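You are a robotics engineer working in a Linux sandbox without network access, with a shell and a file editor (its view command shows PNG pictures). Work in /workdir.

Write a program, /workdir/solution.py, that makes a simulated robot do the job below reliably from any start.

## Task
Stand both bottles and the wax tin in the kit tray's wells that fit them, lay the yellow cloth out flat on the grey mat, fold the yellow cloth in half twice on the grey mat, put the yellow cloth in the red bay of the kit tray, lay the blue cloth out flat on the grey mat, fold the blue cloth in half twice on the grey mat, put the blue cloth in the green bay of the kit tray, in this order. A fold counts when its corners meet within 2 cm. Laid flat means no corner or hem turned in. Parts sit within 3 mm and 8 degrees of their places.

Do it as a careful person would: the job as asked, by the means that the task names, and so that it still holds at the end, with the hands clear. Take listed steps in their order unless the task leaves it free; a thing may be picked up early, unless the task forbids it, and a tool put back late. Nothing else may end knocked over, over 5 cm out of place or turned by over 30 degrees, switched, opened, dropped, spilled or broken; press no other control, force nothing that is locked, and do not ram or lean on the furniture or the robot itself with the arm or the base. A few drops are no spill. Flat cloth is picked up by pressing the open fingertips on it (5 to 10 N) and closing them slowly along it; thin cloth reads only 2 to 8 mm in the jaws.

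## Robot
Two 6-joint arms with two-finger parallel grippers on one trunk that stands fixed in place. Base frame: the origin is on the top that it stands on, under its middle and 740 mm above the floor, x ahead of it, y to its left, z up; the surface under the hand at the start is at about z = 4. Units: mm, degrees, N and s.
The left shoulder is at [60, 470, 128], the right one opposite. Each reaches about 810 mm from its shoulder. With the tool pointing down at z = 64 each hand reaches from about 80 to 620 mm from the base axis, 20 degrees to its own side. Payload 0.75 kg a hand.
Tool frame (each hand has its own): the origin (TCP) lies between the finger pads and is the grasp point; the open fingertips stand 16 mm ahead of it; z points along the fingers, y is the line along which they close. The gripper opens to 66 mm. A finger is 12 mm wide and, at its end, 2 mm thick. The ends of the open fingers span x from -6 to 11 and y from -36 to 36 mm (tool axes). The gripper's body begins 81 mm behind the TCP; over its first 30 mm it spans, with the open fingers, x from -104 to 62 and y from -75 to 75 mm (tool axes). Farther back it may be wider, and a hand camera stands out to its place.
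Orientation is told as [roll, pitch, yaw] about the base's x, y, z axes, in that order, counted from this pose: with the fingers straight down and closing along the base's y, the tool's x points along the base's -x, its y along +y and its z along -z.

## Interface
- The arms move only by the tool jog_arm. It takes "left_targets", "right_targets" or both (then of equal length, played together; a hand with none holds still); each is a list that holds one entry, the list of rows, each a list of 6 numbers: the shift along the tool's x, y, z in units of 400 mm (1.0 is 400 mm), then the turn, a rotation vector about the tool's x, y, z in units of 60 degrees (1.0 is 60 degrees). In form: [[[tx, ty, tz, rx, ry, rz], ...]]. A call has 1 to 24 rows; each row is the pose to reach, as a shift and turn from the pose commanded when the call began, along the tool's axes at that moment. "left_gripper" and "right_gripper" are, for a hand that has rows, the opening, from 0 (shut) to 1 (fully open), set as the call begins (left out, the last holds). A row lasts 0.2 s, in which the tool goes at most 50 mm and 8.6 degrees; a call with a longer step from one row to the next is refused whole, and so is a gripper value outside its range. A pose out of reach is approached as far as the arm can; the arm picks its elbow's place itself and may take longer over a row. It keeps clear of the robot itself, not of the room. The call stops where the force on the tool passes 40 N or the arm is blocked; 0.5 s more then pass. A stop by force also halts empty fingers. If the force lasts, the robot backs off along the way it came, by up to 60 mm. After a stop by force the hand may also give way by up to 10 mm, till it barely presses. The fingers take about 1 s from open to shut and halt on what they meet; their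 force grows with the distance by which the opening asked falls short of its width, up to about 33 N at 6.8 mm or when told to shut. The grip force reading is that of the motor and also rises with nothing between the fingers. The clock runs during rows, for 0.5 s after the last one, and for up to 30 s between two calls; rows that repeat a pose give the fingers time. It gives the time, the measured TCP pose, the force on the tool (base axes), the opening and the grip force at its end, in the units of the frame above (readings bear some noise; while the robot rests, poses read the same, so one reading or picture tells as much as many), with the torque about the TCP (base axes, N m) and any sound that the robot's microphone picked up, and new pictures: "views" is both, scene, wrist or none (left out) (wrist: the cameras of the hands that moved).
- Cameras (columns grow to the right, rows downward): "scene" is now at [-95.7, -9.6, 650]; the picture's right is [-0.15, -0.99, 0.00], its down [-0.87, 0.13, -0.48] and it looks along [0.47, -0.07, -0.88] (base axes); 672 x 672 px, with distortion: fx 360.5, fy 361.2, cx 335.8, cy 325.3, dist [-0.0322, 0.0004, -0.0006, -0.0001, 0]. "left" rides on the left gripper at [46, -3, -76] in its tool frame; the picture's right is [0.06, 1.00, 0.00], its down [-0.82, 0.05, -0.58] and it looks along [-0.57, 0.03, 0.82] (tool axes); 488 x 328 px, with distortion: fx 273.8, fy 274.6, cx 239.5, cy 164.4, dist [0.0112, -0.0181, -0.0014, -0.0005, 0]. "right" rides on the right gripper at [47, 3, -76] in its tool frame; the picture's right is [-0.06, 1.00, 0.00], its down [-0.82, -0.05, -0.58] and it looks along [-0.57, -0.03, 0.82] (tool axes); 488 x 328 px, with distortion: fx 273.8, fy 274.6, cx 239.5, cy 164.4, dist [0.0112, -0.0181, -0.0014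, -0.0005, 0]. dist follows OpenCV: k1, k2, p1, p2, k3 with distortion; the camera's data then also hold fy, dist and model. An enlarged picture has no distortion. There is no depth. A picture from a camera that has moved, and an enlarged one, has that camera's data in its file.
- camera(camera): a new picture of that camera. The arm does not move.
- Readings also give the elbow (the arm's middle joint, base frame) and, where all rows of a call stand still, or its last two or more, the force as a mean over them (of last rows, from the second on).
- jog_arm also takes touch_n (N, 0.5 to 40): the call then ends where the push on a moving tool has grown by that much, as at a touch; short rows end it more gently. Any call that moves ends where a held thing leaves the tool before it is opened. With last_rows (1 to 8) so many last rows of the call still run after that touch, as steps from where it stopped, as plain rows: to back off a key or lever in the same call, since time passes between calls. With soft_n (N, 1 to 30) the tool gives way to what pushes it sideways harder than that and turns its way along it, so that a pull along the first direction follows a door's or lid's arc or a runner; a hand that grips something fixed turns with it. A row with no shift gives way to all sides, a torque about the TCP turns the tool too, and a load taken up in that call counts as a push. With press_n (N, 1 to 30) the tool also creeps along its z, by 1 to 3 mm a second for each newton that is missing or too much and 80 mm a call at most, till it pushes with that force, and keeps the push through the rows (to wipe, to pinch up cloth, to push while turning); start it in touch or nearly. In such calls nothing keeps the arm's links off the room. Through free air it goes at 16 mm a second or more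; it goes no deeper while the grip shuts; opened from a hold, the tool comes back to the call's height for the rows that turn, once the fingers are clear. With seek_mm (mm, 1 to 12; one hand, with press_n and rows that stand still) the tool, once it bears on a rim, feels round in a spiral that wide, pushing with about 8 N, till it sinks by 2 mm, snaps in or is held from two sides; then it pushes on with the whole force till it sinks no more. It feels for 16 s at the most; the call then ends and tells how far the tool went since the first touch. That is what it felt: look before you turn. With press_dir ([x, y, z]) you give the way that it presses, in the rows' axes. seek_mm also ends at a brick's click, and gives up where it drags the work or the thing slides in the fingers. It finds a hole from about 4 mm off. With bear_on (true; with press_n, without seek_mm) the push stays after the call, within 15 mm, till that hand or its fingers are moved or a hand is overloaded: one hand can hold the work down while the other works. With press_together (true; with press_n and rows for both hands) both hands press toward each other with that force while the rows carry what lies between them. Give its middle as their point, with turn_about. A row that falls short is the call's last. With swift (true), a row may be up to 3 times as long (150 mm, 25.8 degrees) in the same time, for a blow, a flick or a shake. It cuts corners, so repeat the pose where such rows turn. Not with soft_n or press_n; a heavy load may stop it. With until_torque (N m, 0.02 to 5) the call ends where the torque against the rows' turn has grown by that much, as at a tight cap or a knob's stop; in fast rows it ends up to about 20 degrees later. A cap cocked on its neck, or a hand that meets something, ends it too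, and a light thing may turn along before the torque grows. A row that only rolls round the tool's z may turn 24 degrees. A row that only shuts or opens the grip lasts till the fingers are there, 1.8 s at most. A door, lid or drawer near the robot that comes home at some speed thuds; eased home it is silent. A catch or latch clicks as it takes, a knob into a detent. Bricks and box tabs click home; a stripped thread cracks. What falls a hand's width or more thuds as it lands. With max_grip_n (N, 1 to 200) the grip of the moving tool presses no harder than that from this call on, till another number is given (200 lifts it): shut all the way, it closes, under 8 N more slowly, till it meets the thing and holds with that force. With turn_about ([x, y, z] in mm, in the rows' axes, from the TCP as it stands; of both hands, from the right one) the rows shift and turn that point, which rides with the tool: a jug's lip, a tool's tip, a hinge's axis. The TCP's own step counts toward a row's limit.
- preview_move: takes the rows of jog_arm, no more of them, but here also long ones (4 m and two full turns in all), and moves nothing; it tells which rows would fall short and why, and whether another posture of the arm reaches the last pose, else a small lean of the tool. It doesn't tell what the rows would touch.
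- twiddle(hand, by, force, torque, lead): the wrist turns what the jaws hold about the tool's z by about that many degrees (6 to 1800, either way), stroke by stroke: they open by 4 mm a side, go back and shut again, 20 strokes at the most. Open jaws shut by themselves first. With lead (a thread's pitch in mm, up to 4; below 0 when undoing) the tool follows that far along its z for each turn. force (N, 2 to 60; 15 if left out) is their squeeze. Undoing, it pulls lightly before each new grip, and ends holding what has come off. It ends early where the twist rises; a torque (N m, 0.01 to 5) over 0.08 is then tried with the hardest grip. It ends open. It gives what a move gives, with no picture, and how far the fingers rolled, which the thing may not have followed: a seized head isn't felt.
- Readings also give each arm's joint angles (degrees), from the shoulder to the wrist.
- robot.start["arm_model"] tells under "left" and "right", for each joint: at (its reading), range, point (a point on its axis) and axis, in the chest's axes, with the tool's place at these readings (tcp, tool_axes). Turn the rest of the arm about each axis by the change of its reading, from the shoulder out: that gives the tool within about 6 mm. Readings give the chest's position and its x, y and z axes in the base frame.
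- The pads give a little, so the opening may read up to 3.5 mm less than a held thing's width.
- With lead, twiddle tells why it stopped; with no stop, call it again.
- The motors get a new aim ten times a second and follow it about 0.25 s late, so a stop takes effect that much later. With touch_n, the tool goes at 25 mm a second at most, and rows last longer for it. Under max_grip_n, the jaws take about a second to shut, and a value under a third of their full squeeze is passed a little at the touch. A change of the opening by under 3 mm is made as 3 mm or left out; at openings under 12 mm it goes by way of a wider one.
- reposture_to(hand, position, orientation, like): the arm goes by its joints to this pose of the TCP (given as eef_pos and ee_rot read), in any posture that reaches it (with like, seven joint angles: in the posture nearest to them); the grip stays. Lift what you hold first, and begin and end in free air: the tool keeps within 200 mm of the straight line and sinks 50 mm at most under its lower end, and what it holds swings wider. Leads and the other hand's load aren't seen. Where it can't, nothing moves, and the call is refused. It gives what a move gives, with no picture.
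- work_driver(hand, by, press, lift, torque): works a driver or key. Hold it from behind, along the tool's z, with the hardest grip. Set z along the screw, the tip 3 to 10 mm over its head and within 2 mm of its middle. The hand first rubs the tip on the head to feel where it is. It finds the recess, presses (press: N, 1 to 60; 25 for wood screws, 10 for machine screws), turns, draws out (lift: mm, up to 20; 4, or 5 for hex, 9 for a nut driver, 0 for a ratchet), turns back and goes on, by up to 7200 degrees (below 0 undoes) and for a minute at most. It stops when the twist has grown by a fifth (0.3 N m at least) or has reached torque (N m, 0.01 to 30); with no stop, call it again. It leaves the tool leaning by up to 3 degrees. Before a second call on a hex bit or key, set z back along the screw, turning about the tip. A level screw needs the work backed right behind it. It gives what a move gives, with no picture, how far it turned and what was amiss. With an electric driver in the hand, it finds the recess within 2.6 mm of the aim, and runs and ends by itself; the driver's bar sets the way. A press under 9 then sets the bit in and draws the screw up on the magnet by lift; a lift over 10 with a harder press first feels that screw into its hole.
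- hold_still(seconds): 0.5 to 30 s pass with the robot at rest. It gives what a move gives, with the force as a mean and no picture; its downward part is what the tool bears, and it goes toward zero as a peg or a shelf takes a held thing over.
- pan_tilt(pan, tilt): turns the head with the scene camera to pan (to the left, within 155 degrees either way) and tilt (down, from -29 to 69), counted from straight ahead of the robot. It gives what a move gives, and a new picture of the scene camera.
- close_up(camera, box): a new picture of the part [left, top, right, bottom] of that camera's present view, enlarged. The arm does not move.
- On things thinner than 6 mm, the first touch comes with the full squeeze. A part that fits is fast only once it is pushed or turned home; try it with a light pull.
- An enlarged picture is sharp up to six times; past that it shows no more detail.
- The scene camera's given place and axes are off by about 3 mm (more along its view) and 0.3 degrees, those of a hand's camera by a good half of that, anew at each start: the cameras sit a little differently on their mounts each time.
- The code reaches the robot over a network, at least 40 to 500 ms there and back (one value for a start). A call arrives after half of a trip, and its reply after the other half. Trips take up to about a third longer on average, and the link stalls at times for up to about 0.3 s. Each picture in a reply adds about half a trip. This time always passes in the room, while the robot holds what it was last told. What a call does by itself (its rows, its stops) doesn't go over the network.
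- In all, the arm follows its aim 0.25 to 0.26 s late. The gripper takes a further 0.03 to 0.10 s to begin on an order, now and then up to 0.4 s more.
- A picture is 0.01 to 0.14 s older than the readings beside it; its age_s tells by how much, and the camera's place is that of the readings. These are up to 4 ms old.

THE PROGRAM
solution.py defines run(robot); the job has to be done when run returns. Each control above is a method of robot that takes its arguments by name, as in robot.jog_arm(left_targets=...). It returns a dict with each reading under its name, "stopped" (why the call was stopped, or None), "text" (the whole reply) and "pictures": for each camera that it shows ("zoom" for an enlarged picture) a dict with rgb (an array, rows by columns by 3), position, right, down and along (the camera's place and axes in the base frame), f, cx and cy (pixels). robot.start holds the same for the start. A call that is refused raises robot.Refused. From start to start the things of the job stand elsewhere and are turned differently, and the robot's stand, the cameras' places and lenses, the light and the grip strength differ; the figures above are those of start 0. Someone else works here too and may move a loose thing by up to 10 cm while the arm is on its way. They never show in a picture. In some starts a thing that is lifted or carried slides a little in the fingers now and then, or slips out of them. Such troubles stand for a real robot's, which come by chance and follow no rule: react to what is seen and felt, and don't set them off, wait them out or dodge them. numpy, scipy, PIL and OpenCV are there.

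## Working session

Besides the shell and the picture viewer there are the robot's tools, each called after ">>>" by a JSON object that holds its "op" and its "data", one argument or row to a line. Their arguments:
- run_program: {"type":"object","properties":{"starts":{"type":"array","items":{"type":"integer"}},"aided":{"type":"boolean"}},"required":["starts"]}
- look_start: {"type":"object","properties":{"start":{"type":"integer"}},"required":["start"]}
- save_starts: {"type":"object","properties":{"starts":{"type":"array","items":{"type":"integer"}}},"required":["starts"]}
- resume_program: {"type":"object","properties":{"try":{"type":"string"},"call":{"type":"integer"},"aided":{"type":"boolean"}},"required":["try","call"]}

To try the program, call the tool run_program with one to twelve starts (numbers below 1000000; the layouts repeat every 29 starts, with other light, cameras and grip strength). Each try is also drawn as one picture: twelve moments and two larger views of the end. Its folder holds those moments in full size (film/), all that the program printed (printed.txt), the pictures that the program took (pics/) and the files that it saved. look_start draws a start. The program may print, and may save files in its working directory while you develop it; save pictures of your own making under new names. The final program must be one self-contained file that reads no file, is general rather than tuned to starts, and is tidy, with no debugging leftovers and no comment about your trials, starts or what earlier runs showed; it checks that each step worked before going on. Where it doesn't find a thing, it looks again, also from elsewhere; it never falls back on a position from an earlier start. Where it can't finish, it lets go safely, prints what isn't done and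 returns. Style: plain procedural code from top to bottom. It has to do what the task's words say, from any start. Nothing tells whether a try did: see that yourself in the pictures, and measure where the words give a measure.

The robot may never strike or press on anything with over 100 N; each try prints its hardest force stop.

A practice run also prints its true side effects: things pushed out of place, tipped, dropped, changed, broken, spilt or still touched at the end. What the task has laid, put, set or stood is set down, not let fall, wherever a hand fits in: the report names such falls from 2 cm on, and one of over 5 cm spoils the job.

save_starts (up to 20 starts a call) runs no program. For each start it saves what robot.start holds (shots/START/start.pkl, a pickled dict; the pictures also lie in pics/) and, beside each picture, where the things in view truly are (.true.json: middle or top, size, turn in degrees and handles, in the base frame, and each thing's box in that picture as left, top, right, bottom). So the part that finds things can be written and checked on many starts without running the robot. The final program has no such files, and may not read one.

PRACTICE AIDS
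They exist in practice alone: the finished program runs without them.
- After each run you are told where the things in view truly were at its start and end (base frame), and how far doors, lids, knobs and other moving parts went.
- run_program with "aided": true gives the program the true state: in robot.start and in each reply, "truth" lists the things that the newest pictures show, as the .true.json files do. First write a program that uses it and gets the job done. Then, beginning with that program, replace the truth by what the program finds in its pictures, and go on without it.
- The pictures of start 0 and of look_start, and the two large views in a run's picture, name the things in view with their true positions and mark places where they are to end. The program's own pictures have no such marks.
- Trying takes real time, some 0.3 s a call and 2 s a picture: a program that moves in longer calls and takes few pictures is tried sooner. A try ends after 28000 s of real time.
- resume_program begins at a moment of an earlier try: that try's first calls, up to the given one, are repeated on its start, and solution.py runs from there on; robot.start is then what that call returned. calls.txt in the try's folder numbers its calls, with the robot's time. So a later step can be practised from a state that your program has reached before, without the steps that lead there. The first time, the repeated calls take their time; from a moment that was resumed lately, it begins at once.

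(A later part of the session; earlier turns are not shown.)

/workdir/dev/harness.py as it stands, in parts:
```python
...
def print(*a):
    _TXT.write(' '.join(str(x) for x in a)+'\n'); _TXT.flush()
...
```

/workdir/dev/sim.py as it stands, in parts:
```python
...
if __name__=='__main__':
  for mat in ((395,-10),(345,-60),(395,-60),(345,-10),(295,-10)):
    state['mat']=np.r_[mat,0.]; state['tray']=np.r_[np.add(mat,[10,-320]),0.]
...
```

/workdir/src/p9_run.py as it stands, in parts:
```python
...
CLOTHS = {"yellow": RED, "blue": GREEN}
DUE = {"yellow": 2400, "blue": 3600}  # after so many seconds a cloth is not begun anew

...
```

```bash
cd /workdir; cat src/p2_sight.py | sed -n 1,341p
```

```text
# ---------------------------------------------------------------- cameras

def project(camera, points):
    offset = np.asarray(points, float) - camera["position"]
    depth = np.maximum(offset @ camera["along"], 1.0)
    x, y = offset @ camera["right"] / depth, offset @ camera["down"] / depth
    if "dist" in camera:
        k1, k2, p1, p2, k3 = camera["dist"]
        r = np.minimum(x * x + y * y, 2.5)
        swell = 1 + r * (k1 + r * (k2 + r * k3))
        x, y = (x * swell + 2 * p1 * x * y + p2 * (r + 2 * x * x),
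                y * swell + 2 * p2 * x * y + p1 * (r + 2 * y * y))
    return np.stack([camera["cx"] + camera["f"] * x, camera["cy"] + camera.get("fy", camera["f"]) * y], -1)


def rays(camera, pixels):
    pixels = np.asarray(pixels, float)
    lens = np.array([[camera["f"], 0, camera["cx"]], [0, camera.get("fy", camera["f"]), camera["cy"]], [0, 0, 1]])
    flat = cv2.undistortPoints(pixels.reshape(-1, 1, 2), lens, np.asarray(camera.get("dist", np.zeros(5)), float))
    flat = flat.reshape(pixels.shape)
    return flat[..., :1] * camera["right"] + flat[..., 1:] * camera["down"] + camera["along"]


def on_plane(camera, pixels, z):
    """The points at height z that the pixels show."""
    way = rays(camera, pixels)
    return camera["position"] + way * ((z - camera["position"][2]) / way[..., 2])[..., None]


def sample(image, pixels, method=cv2.INTER_LINEAR):
    pixels = np.clip(pixels, -1e4, 1e4).astype(np.float32)
    return cv2.remap(image, pixels[..., 0], pixels[..., 1], method)


def grid(low, high, z, step):
    """Points of a level rectangle: rows run along x, columns along y."""
    x, y = np.meshgrid(np.arange(low[0], high[0], step), np.arange(low[1], high[1], step), indexing="ij")
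    return np.stack([x, y, np.full(x.shape, float(z))], -1)


def nudged(camera, by):
    """The camera shifted by by[:3] and turned by by[3:]."""
    turn = turn_by(by[3:6])
    return dict(camera, position=camera["position"] + by[:3], **{k: turn @ camera[k] for k in ("right", "down", "along")})


def aim_head(pan, tilt):
    state["reply"] = state["robot"].pan_tilt(pan=pan, tilt=tilt)
    state["scene"] = nudged(state["reply"]["pictures"]["scene"], state["scene error"])


def scene_picture():
    return nudged(state["robot"].camera(camera="scene")["pictures"]["scene"], state["scene error"])


def scene_zoom(points, margin=12):
    """An enlarged scene picture that shows all these points."""
    pixels = project(state["scene"], points).reshape(-1, 2)
    size = min(max(np.ptp(pixels, axis=0).max() + 2 * margin, 112), 660)
    corner = np.clip((pixels.min(0) + pixels.max(0) - size) / 2, 0, 671 - size)
    box = [int(v) for v in np.r_[corner, corner + size]]
    return nudged(state["robot"].close_up(camera="scene", box=box)["pictures"]["zoom"], state["scene error"])


def hand_view(hand, picture):
    """A hand camera's picture, with the joint readings and the camera's nominal place in the tool."""
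    place, axes = read_tool(hand)
    mount = dict(picture, position=axes.T @ (picture["position"] - place),
                 **{k: axes.T @ picture[k] for k in ("right", "down", "along")})
    return {"hand": hand, "joints": read_joints(hand), "mount": mount}


def view_camera(view, errors=None):
    """The true camera of a hand view."""
    errors = state["arm"][view["hand"]]["errors"] if errors is None else errors
    place, axes = true_tool(view["hand"], view["joints"], errors)
    mount = nudged(view["mount"], errors[11:17])
    return dict(mount, position=place + axes @ mount["position"],
                **{k: axes @ mount[k] for k in ("right", "down", "along")})


def wrist_camera(hand):
    """The true camera of the hand's picture in the last reply."""
    return view_camera(hand_view(hand, state["reply"]["pictures"][hand]))


def finger_mask(view):
    """The pixels of a hand view that its open fingers may hide."""
    mount = view["mount"]
    mask = np.zeros(mount["rgb"].shape[:2], np.uint8)
    for side in (-1, 1):
        outline = [[11, 29, 21], [-10, 29, 21], [-24, 33, -40], [-40, 33, -62], [-30, 90, -70], [15, 75, -22]]
        cv2.fillPoly(mask, [project(mount, np.array(outline) * [1, side, 1]).astype(np.int32)], 1)
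    return mask


# ---------------------------------------------------------------- colours

GREY, WOOD, RED, GREEN = 1, 2, 3, 4


def balanced(camera):
    """The picture without its colour cast, and its hue (degrees), saturation and value."""
    image = cv2.GaussianBlur(camera["rgb"].astype(np.float32), (0, 0), 0.6) + 1
    some = image[::4, ::4].reshape(-1, 3)
    top = some.max(1)
    greys = some[(top - some.min(1) < 0.25 * top) & (top > 45) & (top < 245)]
    if len(greys) > 100:
        cast = np.median(greys / greys.mean(1, keepdims=True), 0) / [0.99, 0.99, 1.02]
        image = image / cast.astype(np.float32)
    return image, *cv2.split(cv2.cvtColor(image / 255, cv2.COLOR_RGB2HSV))


def materials(camera):
    image, hue, saturation, value = balanced(camera)
    labels = np.zeros(hue.shape, np.uint8)
    labels[saturation < 0.28] = GREY
    labels[(hue > 15) & (hue < 40) & (saturation > 0.3) & (value > 0.2)] = WOOD
    labels[((hue > 330) | (hue < 5)) & (saturation > 0.3) & (value > 0.15)] = RED
    labels[(hue > 110) & (hue < 175) & (saturation > 0.2) & (value > 0.15)] = GREEN
    return image, labels


def biggest(mask):
    count, labels, stats, _ = cv2.connectedComponentsWithStats(mask.astype(np.uint8))
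    return labels == 1 + stats[1:, cv2.CC_STAT_AREA].argmax() if count > 1 else np.zeros(mask.shape, bool)


def opened(mask, size):
    disc = cv2.getStructuringElement(cv2.MORPH_ELLIPSE, (size, size))
    return cv2.morphologyEx(mask.astype(np.uint8), cv2.MORPH_OPEN, disc) > 0


# ---------------------------------------------------------------- the mat and the tray as landmarks

MAT_SIZE, MAT_TOP = 330.0, 4.0
TRAY_SIZE, TRAY_TOP, TRAY_FLOOR = (360.0, 256.0), 23.0, 5.0
BAY_SIZE = (171.0, 177.0)
BAYS = {RED: (-88.5, 33.5), GREEN: (88.5, 33.5)}
EDGE_CONTRAST = {GREY: (0.33, 0.33, 0.33), WOOD: (1, 0, -1), RED: (0, 1, -0.6), GREEN: (1, -0.8, 0)}


def box_edges(middle, size, top, foot, material, hollow=False):
    """Points round a box or a recess. Each is x, y, the way out of the solid, top, foot and material."""
    corners = np.array([[1, 1], [-1, 1], [-1, -1], [1, -1], [1, 1]]) * np.array(size) / 2 + middle
    points = []
    for a, b in zip(corners[:-1], corners[1:]):
        along, margin = unit(b - a), 18 if hollow else 8
        out = np.array([along[1], -along[0]]) * (-1 if hollow else 1)
        for p in np.linspace(a + margin * along, b - margin * along, int(distance(a, b) / 9)):
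            points.append([*p, *out, top, foot, material])
    return np.array(points)


MAT_EDGES = box_edges((0, 0), (MAT_SIZE, MAT_SIZE), MAT_TOP, MAT_TOP - 1, GREY)
TRAY_EDGES = np.vstack([box_edges((0, 0), TRAY_SIZE, TRAY_TOP, 0, WOOD)]
                       + [box_edges(BAYS[felt], BAY_SIZE, TRAY_TOP, TRAY_FLOOR, felt, True) for felt in BAYS])


def placed(points, spot):
    """Points given in the frame of a thing that lies at spot (x, y, turn)."""
    return np.asarray(points, float) @ turn_z(spot[2])[:2, :2].T + spot[:2]


def landmarks(mat, tray):
    return np.vstack([np.c_[placed(edges[:, :2], spot), placed(edges[:, 2:4], [0, 0, spot[2]]), edges[:, 4:]]
                      for edges, spot in ((MAT_EDGES, mat), (TRAY_EDGES, tray))])


def outline_points(edges, camera):
    """Where the colour changes at each edge point: at the foot if the wall faces the camera, else at the top."""
    facing = ((camera["position"][:2] - edges[:, :2]) * edges[:, 2:4]).sum(1) > 0
    return np.c_[edges[:, :2], np.where(facing, edges[:, 5], edges[:, 4])]


def find_edges(camera, image, labels, edges, width, hidden=None):
    """Look for each edge point within width pixels. Returns those found, their pixels and their normals."""
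    points = outline_points(edges, camera)
    out = np.c_[edges[:, 2:4], np.zeros(len(edges))]
    pixels = project(camera, points)
    along = project(camera, points + np.cross(out, [0, 0, 1])) - pixels
    normals = np.c_[along[:, 1], -along[:, 0]] / (np.linalg.norm(along, axis=1)[:, None] + 1e-9)
    normals *= np.sign((normals * (project(camera, points + out) - pixels)).sum(1))[:, None]
    steps = np.arange(-width - 3, width + 3.01, 0.5)
    probes = pixels[:, None] + steps[None, :, None] * normals[:, None]
    visible = np.ones(labels.shape, np.uint8) if hidden is None else 1 - hidden
    seen = sample(cv2.erode(visible, np.ones((3, 3)), borderValue=0), probes, cv2.INTER_NEAREST) > 0
    colours, kinds = sample(image, probes), sample(labels, probes, cv2.INTER_NEAREST)
    material = edges[:, 6].astype(int)[:, None]
    level = (colours * np.array([EDGE_CONTRAST[m] for m in material[:, 0]])[:, None]).sum(2)
    drop = level[:, 5:-7] - level[:, 7:-5]
    inner, outer = kinds[:, 1:-11], kinds[:, 11:-1]
    fits = np.select([material == GREY, material == WOOD],
                     [(inner == GREY) & (outer == GREY) & (level[:, 1:-11] > 1.3 * level[:, 11:-1]),
                      (inner == WOOD) & (outer <= GREY)], (inner == WOOD) & (outer == material))
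    score = np.where(fits & seen[:, :-12] & seen[:, 12:], drop, 0)
    row, best = np.arange(len(edges)), score.argmax(1).clip(1, score.shape[1] - 2)
    before, peak, after = drop[row, best - 1], drop[row, best], drop[row, best + 1]
    offset = steps[6:-6][best] + 0.25 * (before - after) / np.minimum(before - 2 * peak + after, -1e-6)
    sight = points - camera["position"]
    found = ((score[row, best] > 4) & (peak >= before) & (peak >= after)
             & (sight @ camera["along"] > 0.55 * np.linalg.norm(sight, axis=1)))
    return found, (pixels + normals * offset[:, None])[found], normals[found]


def fit_landmarks(pictures, model, guess, spread, widths):
    """Fit the numbers that model turns into (cameras, edges) so that the edges match the pictures.

    pictures holds (image, labels, hidden) for each camera, spread how far each number may be from its guess.
    Returns the numbers and the count of edge points that agree with them.
    """
    numbers, spread = np.r_[guess, 0.0], np.r_[spread, 0.3]
    for width in widths:
        cameras, edges = model(numbers)
        matches = [find_edges(camera, image, labels, edges, width, hidden)
                   for camera, (image, labels, hidden) in zip(cameras, pictures)]
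        scale = max(0.4, width / 8)

        def misfit(x):
            cameras, edges = model(x)
            miss = np.concatenate([((project(camera, outline_points(edges[found], camera)) - pixels) * normals).sum(1)
                                   for camera, (found, pixels, normals) in zip(cameras, matches)]) + x[-1]
            return np.r_[np.sign(miss) * np.sqrt(np.log1p((miss / scale) ** 2)) / 3, (x - np.r_[guess, 0]) / spread]

        fit = least_squares(misfit, numbers, x_scale=spread, max_nfev=12)
        numbers = fit.x
    return numbers[:-1], int((np.abs(fit.fun[:-len(numbers)]) < 0.4).sum())


def rough_landmarks(camera):
    """Places of the mat and the tray from their colours alone, or None."""
    image, labels = materials(camera)
    points = grid((40, -700), (720, 450), MAT_TOP, 2.0)
    pixels = project(camera, points)
    kinds, light = sample(labels, pixels, cv2.INTER_NEAREST), sample(image, pixels).mean(2)
    bays = [points[biggest(opened(kinds == felt, 5))][:, :2] for felt in (RED, GREEN)]
    table = np.median(light[kinds == GREY])
    bright = biggest(opened((kinds == GREY) & (light > 1.45 * table), 15))
    if min(len(bays[0]), len(bays[1])) < 2500 or bright.sum() < 12000:
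        return None
    middle, _, turn = cv2.minAreaRect(points[bright][:, :2].astype(np.float32))
    red, green = bays[0].mean(0), bays[1].mean(0)
    tray_turn = heading(green - red)
    tray = placed([0, -BAYS[RED][1]], np.r_[(red + green) / 2, tray_turn])
    return np.r_[middle, wrap(turn, 90)], np.r_[tray, tray_turn]


def square_of(spot, size, z):
    corners = placed(np.array([[1, 1], [-1, 1], [-1, -1], [1, -1]]) * np.array(size) / 2, spot)
    return np.c_[corners, np.full(4, z)]


def survey():
    """Aim the head, find the mat and the tray, and level the scene camera on them."""
    state["scene error"] = np.zeros(6)
    for head in ((-8, 50), (-20, 56), (5, 45)):
        aim_head(*head)
        rough = rough_landmarks(state["scene"])
        if rough is None:
            continue
        cameras = [scene_zoom(square_of(rough[0], (MAT_SIZE, MAT_SIZE), 0)), scene_zoom(square_of(rough[1], TRAY_SIZE, 0))]
        numbers, agreeing = fit_landmarks(
            [(*materials(camera), None) for camera in cameras],
            lambda x: ([nudged(camera, x[:6]) for camera in cameras], landmarks(x[6:9], x[9:12])),
            np.r_[np.zeros(6), rough[0], rough[1]], [2, 2, 4, 0.3, 0.3, 0.2, 30, 30, 10, 30, 30, 10], (40, 16, 6, 3))
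        if agreeing > 200:
            state["scene error"], state["mat"], state["tray"] = numbers[:6], numbers[6:9], numbers[9:12]
            state["scene"], state["head"] = nudged(state["scene"], numbers[:6]), head
            return
    raise GiveUp("the mat and the kit tray were not found")


def locate_tray():
    """The tray is loose: see where it lies now."""
    guess = state["tray"]
    for _ in range(2):
        camera = scene_zoom(square_of(guess, TRAY_SIZE, 0))
        numbers, agreeing = fit_landmarks(
            [(*materials(camera), None)], lambda x: ([camera], landmarks(state["mat"], x)[len(MAT_EDGES):]),
            guess, [30, 30, 10], (30, 12, 6, 3))
        if agreeing > 90:
            state["tray"] = numbers
            return
        rough = rough_landmarks(scene_picture())
        guess = guess if rough is None else rough[1]


# ---------------------------------------------------------------- calibration of the hands

ERROR_SPREAD = np.r_[1.0, 1.0, 1.5, 4.0, 3.0, 3.0, 7.0, 7.0, 3.0, 0.2, 0.2, 2.0, 2.0, 2.0, 0.2, 0.2, 0.2]


def gazing(hand, target, yaw, slant, far, roll=0.0):
    """A pose whose camera faces yaw and sees target from far away, slant degrees from straight down."""
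    lean = (slant - 35) * toward(yaw) + roll * toward(yaw + 90)
    p = pose((0, 0), 0, yaw, lean)
    mount = state["mount"][hand]
    axes = axes_of(p)
    look = unit(mount["along"] - 0.15 * mount["down"])
    p[:3] = np.asarray(target, float) - far * axes @ look - axes @ mount["position"]
    return facing(hand, p)


def calibration_poses(hand):
    """Views of the mat and the tray from all sides that the hand can reach."""
    mat, tray = np.r_[state["mat"][:2], 0], np.r_[state["tray"][:2], 0]
    if hand == "left":
        wishes = [(mat, 40, 10, 400), (mat + [60, 40, 0], 0, 35, 380), (mat, -50, 30, 420),
                  (mat + [0, -130, 0], -90, 45, 370), (mat + [-90, -60, 0], -130, 20, 340), (mat + [-40, 40, 0], -175, 8, 380)]
    else:
        wishes = [(tray + [0, -40, 0], -50, 15, 300), (tray + [70, -30, 0], 0, 35, 270), (tray + [-50, -30, 0], 60, 20, 280),
                  (mat + [60, -100, 0], 45, 40, 360), (mat + [-40, -80, 0], 100, 25, 370), (tray + [-20, 40, 0], 160, 10, 330)]
    poses = []
    for target, yaw, slant, far in wishes:
        options = [gazing(hand, target, yaw, slant + more, far - less, roll)
                   for less in (0, 40, 80) for more in (0, 10, -10, 20)
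                   for roll in (0, 12 * np.sin(np.radians(outward(hand, target) - yaw)),
                                28 * np.sin(np.radians(outward(hand, target) - yaw)))]
        poses += [p for p in options if p[2] > 165 and reachable(hand, p, 20)][:1]
    return poses


def calibrate_hand(hand):
    """Find how the hand truly lies against its readings, from what its camera sees of the mat and the tray."""
    edges, views = landmarks(state["mat"], state["tray"]), []
    for attempt in range(2):
        for p in calibration_poses(hand):
            travel({hand: shifted(p, [0, 0, 10 * attempt])}, {hand: FULL_GAP})
            stay([hand], 1, views="wrist")
            views.append(hand_view(hand, state["reply"]["pictures"][hand]))
        errors, agreeing = fit_landmarks(
            [(*materials(view["mount"]), finger_mask(view)) for view in views],
            lambda x: ([view_camera(view, x) for view in views], edges), np.zeros(17), ERROR_SPREAD, (40, 20, 8, 4, 3))
        if agreeing > 60 * len(views):
            state["arm"][hand]["errors"] = errors
            resync(hand)
            park(hand)
            return
    raise GiveUp(f"the {hand} hand could not be calibrated")
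```

```bash
cd /workdir; sed -i 's/for mat in ((395,-10),(345,-60),(395,-60),(345,-10),(295,-10)):/for mat in ((395,-10),(345,-60),(395,-60),(345,-10),(295,-10))[:int(os.environ.get("N",5))]:/' dev/sim.py; N=2 python3 dev/sim.py x; sed -n 1,200p src/p3_items.py
```

```text
[395. -10.   0.]
fold1 clear 60 bottles 146 rows 104 cpu 0.7 [('left', array([234.,  81.,  30.,  78.,  17.,  -0.]), array([-23.,  51., 166.]), 189), ('left', array([225.,  83.,  28.,  77.,  18.,   0.]), array([-23.,  51., 168.]), 194)] 
fold1 clear 60 bottles 146 rows 102 cpu 0.7 [('left', array([234.,  81.,  30.,  78.,  17.,  -0.]), array([-23.,  51., 166.]), 189), ('left', array([225.,  83.,  28.,  77.,  18.,   0.]), array([-23.,  51., 168.]), 194)] 
fold1 clear 60 bottles 146 rows 104 cpu 0.7 [('left', array([234.,  81.,  30.,  78.,  17.,  -0.]), array([-23.,  51., 166.]), 189), ('left', array([225.,  83.,  28.,  77.,  18.,   0.]), array([-23.,  51., 168.]), 194)] 
fold2 clear 10 bottles 119 rows 135 cpu 0.6 [] ['touch_down', 'descend', 'move', 'follow']
[345. -60.   0.]
fold1 clear 60 bottles 153 rows 102 cpu 0.7 [('left', array([194.,  49.,  29.,  78.,  13.,   0.]), array([-16.,  56., 166.]), 163)] 
fold1 clear 60 bottles 153 rows 98 cpu 0.6 [('left', array([194.,  49.,  29.,  78.,  13.,   0.]), array([-16.,  56., 166.]), 163)] 
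fold1 clear 60 bottles 153 rows 101 cpu 0.6 [('left', array([194.,  49.,  29.,  78.,  13.,   0.]), array([-16.,  56., 166.]), 163)] 
fold2 clear 20 bottles 129 rows 134 cpu 0.6 [] 


# ---------------------------------------------------------------- seeing the bottles and the tin

# Colours are shares of their strongest channel. A ring is an edge round an item: its height, its radius, the way
# across it (outwards, upwards) and the colours before and after. The band is a height and colour of the side wall.
PLAIN, BLACK, TEAL = np.array([[1, 1, 1], [0.75, 0.75, 0.75], [0.4, 0.9, 1]])
LEMON, ORANGE, BRASS = np.array([[1, 0.95, 0.4], [1, 0.7, 0.2], [1, 0.85, 0.55]])
ITEMS = {
    "white polish bottle": {
        "radius": 19.0, "height": 110.0, "grip": 60.0, "well": (110, -89), "band": (48, TEAL),
        "rings": [(25.5, 19, (0, 1), PLAIN, TEAL), (70.5, 19, (0, 1), TEAL, PLAIN), (91, 10.2, (-1, 1), PLAIN, BLACK)]},
    "lemon oil bottle": {
        "radius": 14.5, "height": 85.0, "grip": 48.0, "well": (0, -89), "band": (36, LEMON),
        "rings": [(18, 14.5, (0, 1), ORANGE, LEMON), (54.5, 14.5, (0, 1), LEMON, ORANGE), (70.5, 10.5, (-1, 1), ORANGE, PLAIN)]},
    "wax tin": {
        "radius": 25.0, "height": 34.0, "grip": 36.0, "well": (-110, -89), "band": None,
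        "rings": [(34, 22, (1, 0), PLAIN, BRASS)]},
}
UP = np.array([0.0, 0.0, 1.0])
SURE = 0.3


def likeness(camera, item, feet, axes, coarse):
    """How well the picture matches the item at each of feet along each of axes, give or take coarse mm; 1 at best."""
    if "tint" not in camera:
        image = balanced(camera)[0]
        camera["tint"] = image / (image.max(2, keepdims=True) + 12)
    half = np.array(camera["tint"].shape[1::-1]) / 2
    feet, axes = (np.array(rows)[:, None] for rows in np.broadcast_arrays(np.atleast_2d(feet), np.atleast_2d(axes)))
    side = np.cross(axes, camera["position"] - feet)
    aside = np.linalg.norm(side, axis=2, keepdims=True) + 1e-6
    side, front = side / aside, np.cross(side, axes) / aside

    def spokes(angles):
        return np.cos(angles) * front + np.sin(angles) * side

    def contrast(points, across, before, after):
        pixels = project(camera, points)
        reach = 1.2 + 0.5 * coarse * camera["f"] / np.linalg.norm(points - camera["position"], axis=2, keepdims=True)
        step = project(camera, points + across) - pixels
        step *= reach / (np.linalg.norm(step, axis=2, keepdims=True) + 1e-9)
        change = (sample(camera["tint"], pixels + step) - sample(camera["tint"], pixels - step)) @ (after - before)
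        shown = (np.abs(pixels - half) < half - reach - 1).all(2)
        return np.tanh(2 * shown * change / np.sum((after - before) ** 2)).mean(1)

    scores = []
    for z, radius, (out, up), before, after in item["rings"]:
        arc = 0.85 * np.arccos(np.minimum(radius / aside, 1)) if up else np.full(aside.shape, 3.0)
        ring = spokes(arc * np.linspace(-1, 1, 17)[:, None])
        scores.append(contrast(feet + z * axes + radius * ring, out * ring + up * axes, before, after) * (arc[:, 0, 0] > 0.4))
    if item["band"]:
        z, colour = item["band"]
        flanks = spokes(np.arccos(np.minimum(item["radius"] / aside, 1)) * np.repeat([-1, 1], 4)[:, None])
        heights = z + np.tile([-13, -5, 5, 13], 2)[:, None]
        scores.append(contrast(feet + heights * axes + item["radius"] * flanks, flanks, colour, PLAIN))
    return np.mean(scores, 0)


def best_of(score, guess, spans, steps):
    """The numbers within spans of the guess that score best, found on ever finer grids; and their score."""
    spans, steps = np.array(spans, float), np.array(steps, float)
    for _ in range(4):
        ranges = [np.arange(-span, span + step / 2, step) for span, step in zip(spans, steps)]
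        options = guess + np.stack(np.meshgrid(*ranges), -1).reshape(-1, len(ranges))
        scores = np.concatenate([score(options[first:first + 8000], steps[0]) for first in range(0, len(options), 8000)])
        guess, spans, steps = options[scores.argmax()], 1.5 * steps, steps / 2
    return guess, scores.max()


def in_tray(places):
    """Places in the tray's own frame."""
    return (np.asarray(places)[..., :2] - state["tray"][:2]) @ turn_z(state["tray"][2])[:2, :2]


def off_tray(places):
    """How far places lie outside the tray; below 0 inside it."""
    return (np.abs(in_tray(places)) - np.array(TRAY_SIZE) / 2).max(-1)


def footing(item, places):
    """Where the item's foot is if it stands at places: on the table, on the tray's top, or down in its well or a bay."""
    local = in_tray(places)
    sunk = (np.linalg.norm(local - item["well"], axis=-1) < 6) | (local[..., 1] > BAYS[RED][1] - BAY_SIZE[1] / 2)
    return np.insert(places, 2, np.where(off_tray(places) > 0, 0, np.where(sunk, TRAY_FLOOR, TRAY_TOP)), -1)


def standing_at(camera, item, near, within, z=None):
    """Where the item's foot is, if it stands within a rectangle round near, and how sure that is."""
    def feet(places):
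        return footing(item, places) if z is None else np.insert(places, 2, z, -1)

    place, sure = best_of(lambda places, coarse: likeness(camera, item, feet(places), UP, coarse),
                          np.array(near[:2], float), np.ones(2) * within, (2.5, 2.5))
    return feet(place), sure


def in_hand(item):
    """The held item's foot in the right tool's axes, and its tilt about the jaws' line."""
    camera, p = wrist_camera("right"), where("right")
    tool = axes_of(p)

    def lie(numbers):
        tilt = np.radians(numbers[:, 3])
        axes = np.c_[np.sin(tilt), 0 * tilt, -np.cos(tilt)]
        return numbers[:, :3] - item["grip"] * axes, axes

    def score(numbers, coarse):
        feet, axes = lie(numbers)
        return likeness(camera, item, p[:3] + feet @ tool.T, axes @ tool.T, coarse) - np.abs(numbers) @ [0.002, 0.004, 0.001, 0.004]

    slide = min(0.3 * item["height"], 30)
    numbers, _ = best_of(score, np.array([0.0, 0.0, slide - 6, 0.0]), (7.5, 1.5, slide, 18), (1.5, 1.5, 2, 3))
    return lie(numbers[None])[0][0], numbers[3]


def item_views():
    """Pictures of the table beside the tray: one from the head, then from the right hand at one place after another."""
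    park("right")
    yield scene_zoom(np.array([[40, -720, 0], [40, -420, 0], [700, -720, 110], [700, -330, 110]]))
    for swing in (0, 35, -35):
        for target in ([120, -640, 30], [270, -590, 30], [440, -580, 30], [620, -470, 30]):
            views = [gazing("right", target, outward("right", target) + swing, slant, far)
                     for slant in (35, 25, 15, 5) for far in (380, 320)]
            for p in [p for p in views if p[2] > 170 and reachable("right", p, 15)][:1]:
                travel({"right": p}, {"right": FULL_GAP})
                stay(["right"], 1, views="wrist")
                yield wrist_camera("right")


def find_items(names, enough):
    """The feet of those of the named items that can be found. The search goes on until each is sure enough."""
    found = dict.fromkeys(names, (None, SURE))
    for camera in item_views() if names else ():
        for name in names:
            if found[name][1] < enough:
                found[name] = max(found[name], standing_at(camera, ITEMS[name], (380, -510), (350, 210)), key=lambda seen: seen[1])
        if all(sure >= enough for _, sure in found.values()):
            break
    return {name: foot for name, (foot, _) in found.items() if foot is not None}


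# ---------------------------------------------------------------- standing them in their wells

def well_of(item):
    return placed(item["well"], state["tray"])


def grasp_yaw(item, foot, others):
    """The yaw that leaves the open fingers room beside the other items and the tray."""
    def crowding(yaw):
        fingers = foot[:2] + np.outer([-50, -36, 36, 50], toward(yaw + 90))
        tight = [ITEMS[name]["radius"] + 20 - np.linalg.norm(fingers - place[:2], axis=1).min() for name, place in others.items()]
        low = foot[2] + item["grip"] - TIP < TRAY_TOP + 6 and foot[2] == 0
        return max(tight + [0]) + low * max(14 - off_tray(fingers[1:3]).min(), 0) + abs(yaw - outward("right", foot)) / 30

    return min(outward("right", foot) + np.arange(-90, 91, 15), key=crowding)


def grips(item):
    """Whether the jaws are closed on the item's body."""
    return abs(gap("right") - 2 * item["radius"] + 1.5) < 4


def centre(p, point=(0, 0, 0), within=1.2):
    """Move to pose p and correct the hand until a point of the tool is over the place that it has at p."""
    for _ in range(5):
        resync("right")
        move({"right": p}, pace=12)
        here = where("right")
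        if distance(here[:3] + axes_of(here) @ point, p[:3] + axes_of(p) @ point) < within:
            break


def clear_of_items(item):
    """Open the jaws a little wider than the item and draw the hand up."""
    stay(["right"], 2, {"right": min(2 * item["radius"] + 18, FULL_GAP)})
    resync("right")
    move({"right": at_height(state["aim"]["right"], max(state["aim"]["right"][2], 170))}, pace=25)


def take_item(item, foot, others):
    """Come down on the item, looking at each stage whether it is still there, and grip it."""
    for _ in range(4):
        yaw, top = grasp_yaw(item, foot, others), item["height"] + TIP
        travel({"right": pose(foot, max(foot[2] + top + 50, 160), yaw)}, {"right": FULL_GAP})
        for back, height, within in ((25, top + 28, 12), (0, top + 10, 6), (0, item["grip"] + 8, 5)):
            resync("right")
            stopped = move({"right": pose(foot[:2] - back * toward(yaw), foot[2] + height, yaw)}, pace=20, rest=1, views="wrist")
            last, (foot, sure) = foot, standing_at(wrist_camera("right"), item, foot, 110)
            if stopped or sure < SURE / 2 or distance(last, foot) > within:
                break
        else:
            centre(pose(foot, foot[2] + item["grip"], yaw), within=2)
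            stay(["right"], 1, {"right": 0})
            if grips(item):
                return True
        clear_of_items(item)
        if sure < SURE:
            break
```

```bash
cd /workdir; cat > /tmp/f4.py <<'E'
import re,glob,sys,ast,numpy as np
for run in sys.argv[1:]:
  for f in sorted(glob.glob(f'/workdir/runs/{run}_start*/log.txt')):
    last=''
    for l in open(f):
        if 'OWN' in l: last=l.split()[-2:]
        m=re.search(r'NEAT (\w+) True area (\S+) \[(.*?)\] \[(.*?)\] rag (\d+)',l)
        if m:
            s=np.array(m[3].split(),float); mi=np.array(m[4].split(),float); k=1 if m[1]=='one' else 2
            d=np.abs(s-(np.tile([253/k,253/2],2)+1.5)).max()
            need=max(d/14,int(m[5])/9,mi.max()/16)
            if need>0.8: print(run,f.split('start')[1][:3],m[1],last,s,mi,m[5],'need %.2f'%need)
E
python3 /tmp/f4.py 035 036; grep -h -c NEAT runs/03[56]*/log.txt | paste -sd+ | bc
```

```text
035 91/ two ['[23,', '24]'] [123. 136. 141. 135.] [ 6.  2. 16.  1.] 5 need 1.00
036 100 two ['[32,', '32]'] [134. 130. 126. 132.] [ 3. 15.  2.  1.] 3 need 0.94
036 100 two ['[33,', '33]'] [134. 130. 126. 132.] [ 3. 13.  3.  1.] 2 need 0.81
036 94/ two ['[18,', '22]'] [129. 129. 116. 137.] [5. 4. 2. 0.] 2 need 0.86
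036 94/ two ['[20,', '22]'] [129. 129. 116. 137.] [5. 4. 2. 0.] 2 need 0.86
036 97/ two ['[56,', '57]'] [138. 139. 133. 125.] [ 1. 13.  2.  7.] 8 need 0.89
036 98/ two ['[19,', '22]'] [133. 117. 123. 140.] [4. 6. 1. 3.] 4 need 0.86
036 98/ two ['[21,', '23]'] [133. 118. 124. 140.] [5. 6. 2. 3.] 3 need 0.86bash: bc: command not found
```

```bash
cd /workdir; sed -i 's/"yellow": 2400, "blue": 3600/"yellow": 2500, "blue": 3800/' src/p9_run.py; cat src/p*.py > solution.py; python3 dev/check.py u; python3 -c "
import solution as s; print(s.DUE, s.MISHAPS)"; rm -rf __pycache__; cp -r src dev/src_037; tail -95 solution.py
```

```text
undefined: set()
unused: ['run'] []
{'yellow': 2500, 'blue': 3800} (<class 'solution.Setback'>, <class 'ValueError'>, <class 'IndexError'>, <class 'cv2.error'>)
            and np.all(np.abs(in_tray(shape["outline"]) - BAYS[felt]) < np.array(BAY_SIZE) / 2 + 12)):
        return None, np.inf
    tip = corner_tips(shape)[0]
    return tip, corner_spread(shape["camera"], colour, tip)


def check_corners(apart, least, most, leeway):
    """The layers' corners have to lie close together. But where no hem shows at all, a corner is tucked under."""
    if not least * (2 - leeway) <= apart <= most * leeway:
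        raise Setback("its corners do not meet")


def fold_twice(colour, flat, leeway):
    """Fold a flat cloth twice. Its corners have to meet, and the upper layers must not overhang and hide the lower ones."""
    fold_flat(flat)
    for again in range(3):
        halved = see_folded(colour, 1, leeway)
        try:
            fold_again(halved, again)
            break
        except Setback:
            let_go()
    quartered = see_folded(colour, 2, leeway)
    tip = corner_tips(quartered)[2]
    if (halved["corners"][2] - tip["place"]) @ unit(quartered["corners"][3] - tip["place"]) > 7 * leeway ** 2:
        raise Setback("its upper layers overhang")
    smooth_corner(tip, MAT_TOP)
    check_corners(corner_spread(hand_zoom(tip["place"], 135) or quartered["camera"], colour, tip), 7, 22.5, leeway)


def put_in_bay(colour, felt, leeway):
    """Stow a folded cloth and smooth it until its corners are seen to meet."""
    for again in range(3):
        quartered = see_folded(colour, 2, leeway)
        locate_tray()
        try:
            stow(quartered, felt, again)
            break
        except Setback:
            let_go()
    tip, apart = see_stowed(colour, felt)
    if not tip:
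        raise Setback("it does not lie neatly in its bay")
    for again, (least, most) in enumerate(((10, 36), (0, 26), (0, 22))):
        check_corners(apart, least, most, leeway)
        smooth_corner(tip, TRAY_FLOOR)
        tip, apart = see_stowed(colour, felt)
        if again and apart < 17.5:
            break
    check_corners(apart, 5, 17.5, leeway)


def put_cloth_away(colour, felt, due):
    """Go through the steps for one cloth, from the beginning again if one of them fails. The checks ease as time runs short."""
    doubled = False
    while state["reply"]["time"] < due:
        leeway = np.interp(due - state["reply"]["time"], [350, 650, 1000, 2500], [2, 1.25, 1.05, 1])
        try:
            fold_twice(colour, spread(colour, doubled, due + 200), leeway)
            put_in_bay(colour, felt, leeway)
            return
        except (*MISHAPS, state["robot"].Refused) as trouble:
            print(f"Starting over with the {colour} cloth: {trouble}")
            let_go()
        doubled = True
    raise GiveUp(f"the {colour} cloth could not be folded and stowed neatly")


# ---------------------------------------------------------------- the job

CLOTHS = {"yellow": RED, "blue": GREEN}
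DUE = {"yellow": 2500, "blue": 3800}  # after so many seconds a cloth is not begun anew


def run(robot):
    wake(robot)
    undone = [f"standing the {name} in its well" for name in ITEMS] + [f"folding and stowing the {colour} cloth" for colour in CLOTHS]
    try:
        park(*HANDS)
        survey()
        for hand in ("right", "left"):
            calibrate_hand(hand)
        left_out = stand_items()
        undone = [f"standing the {name} in its well" for name in left_out] + undone[len(ITEMS):]
        for colour, felt in CLOTHS.items():
            put_cloth_away(colour, felt, DUE[colour])
            undone.remove(f"folding and stowing the {colour} cloth")
        undone += [f"keeping the {name} in its well" for name, off in off_wells().items() if off > 4 and name not in left_out]
        undone += [f"keeping the {colour} cloth neat in its bay" for colour, felt in CLOTHS.items() if see_stowed(colour, felt)[1] > 24]
    except (GiveUp, *MISHAPS, robot.Refused) as trouble:
        print("Stopped:", trouble)
        let_go()
        park(*HANDS)
    for step in undone:
        print("Not done:", step)
```

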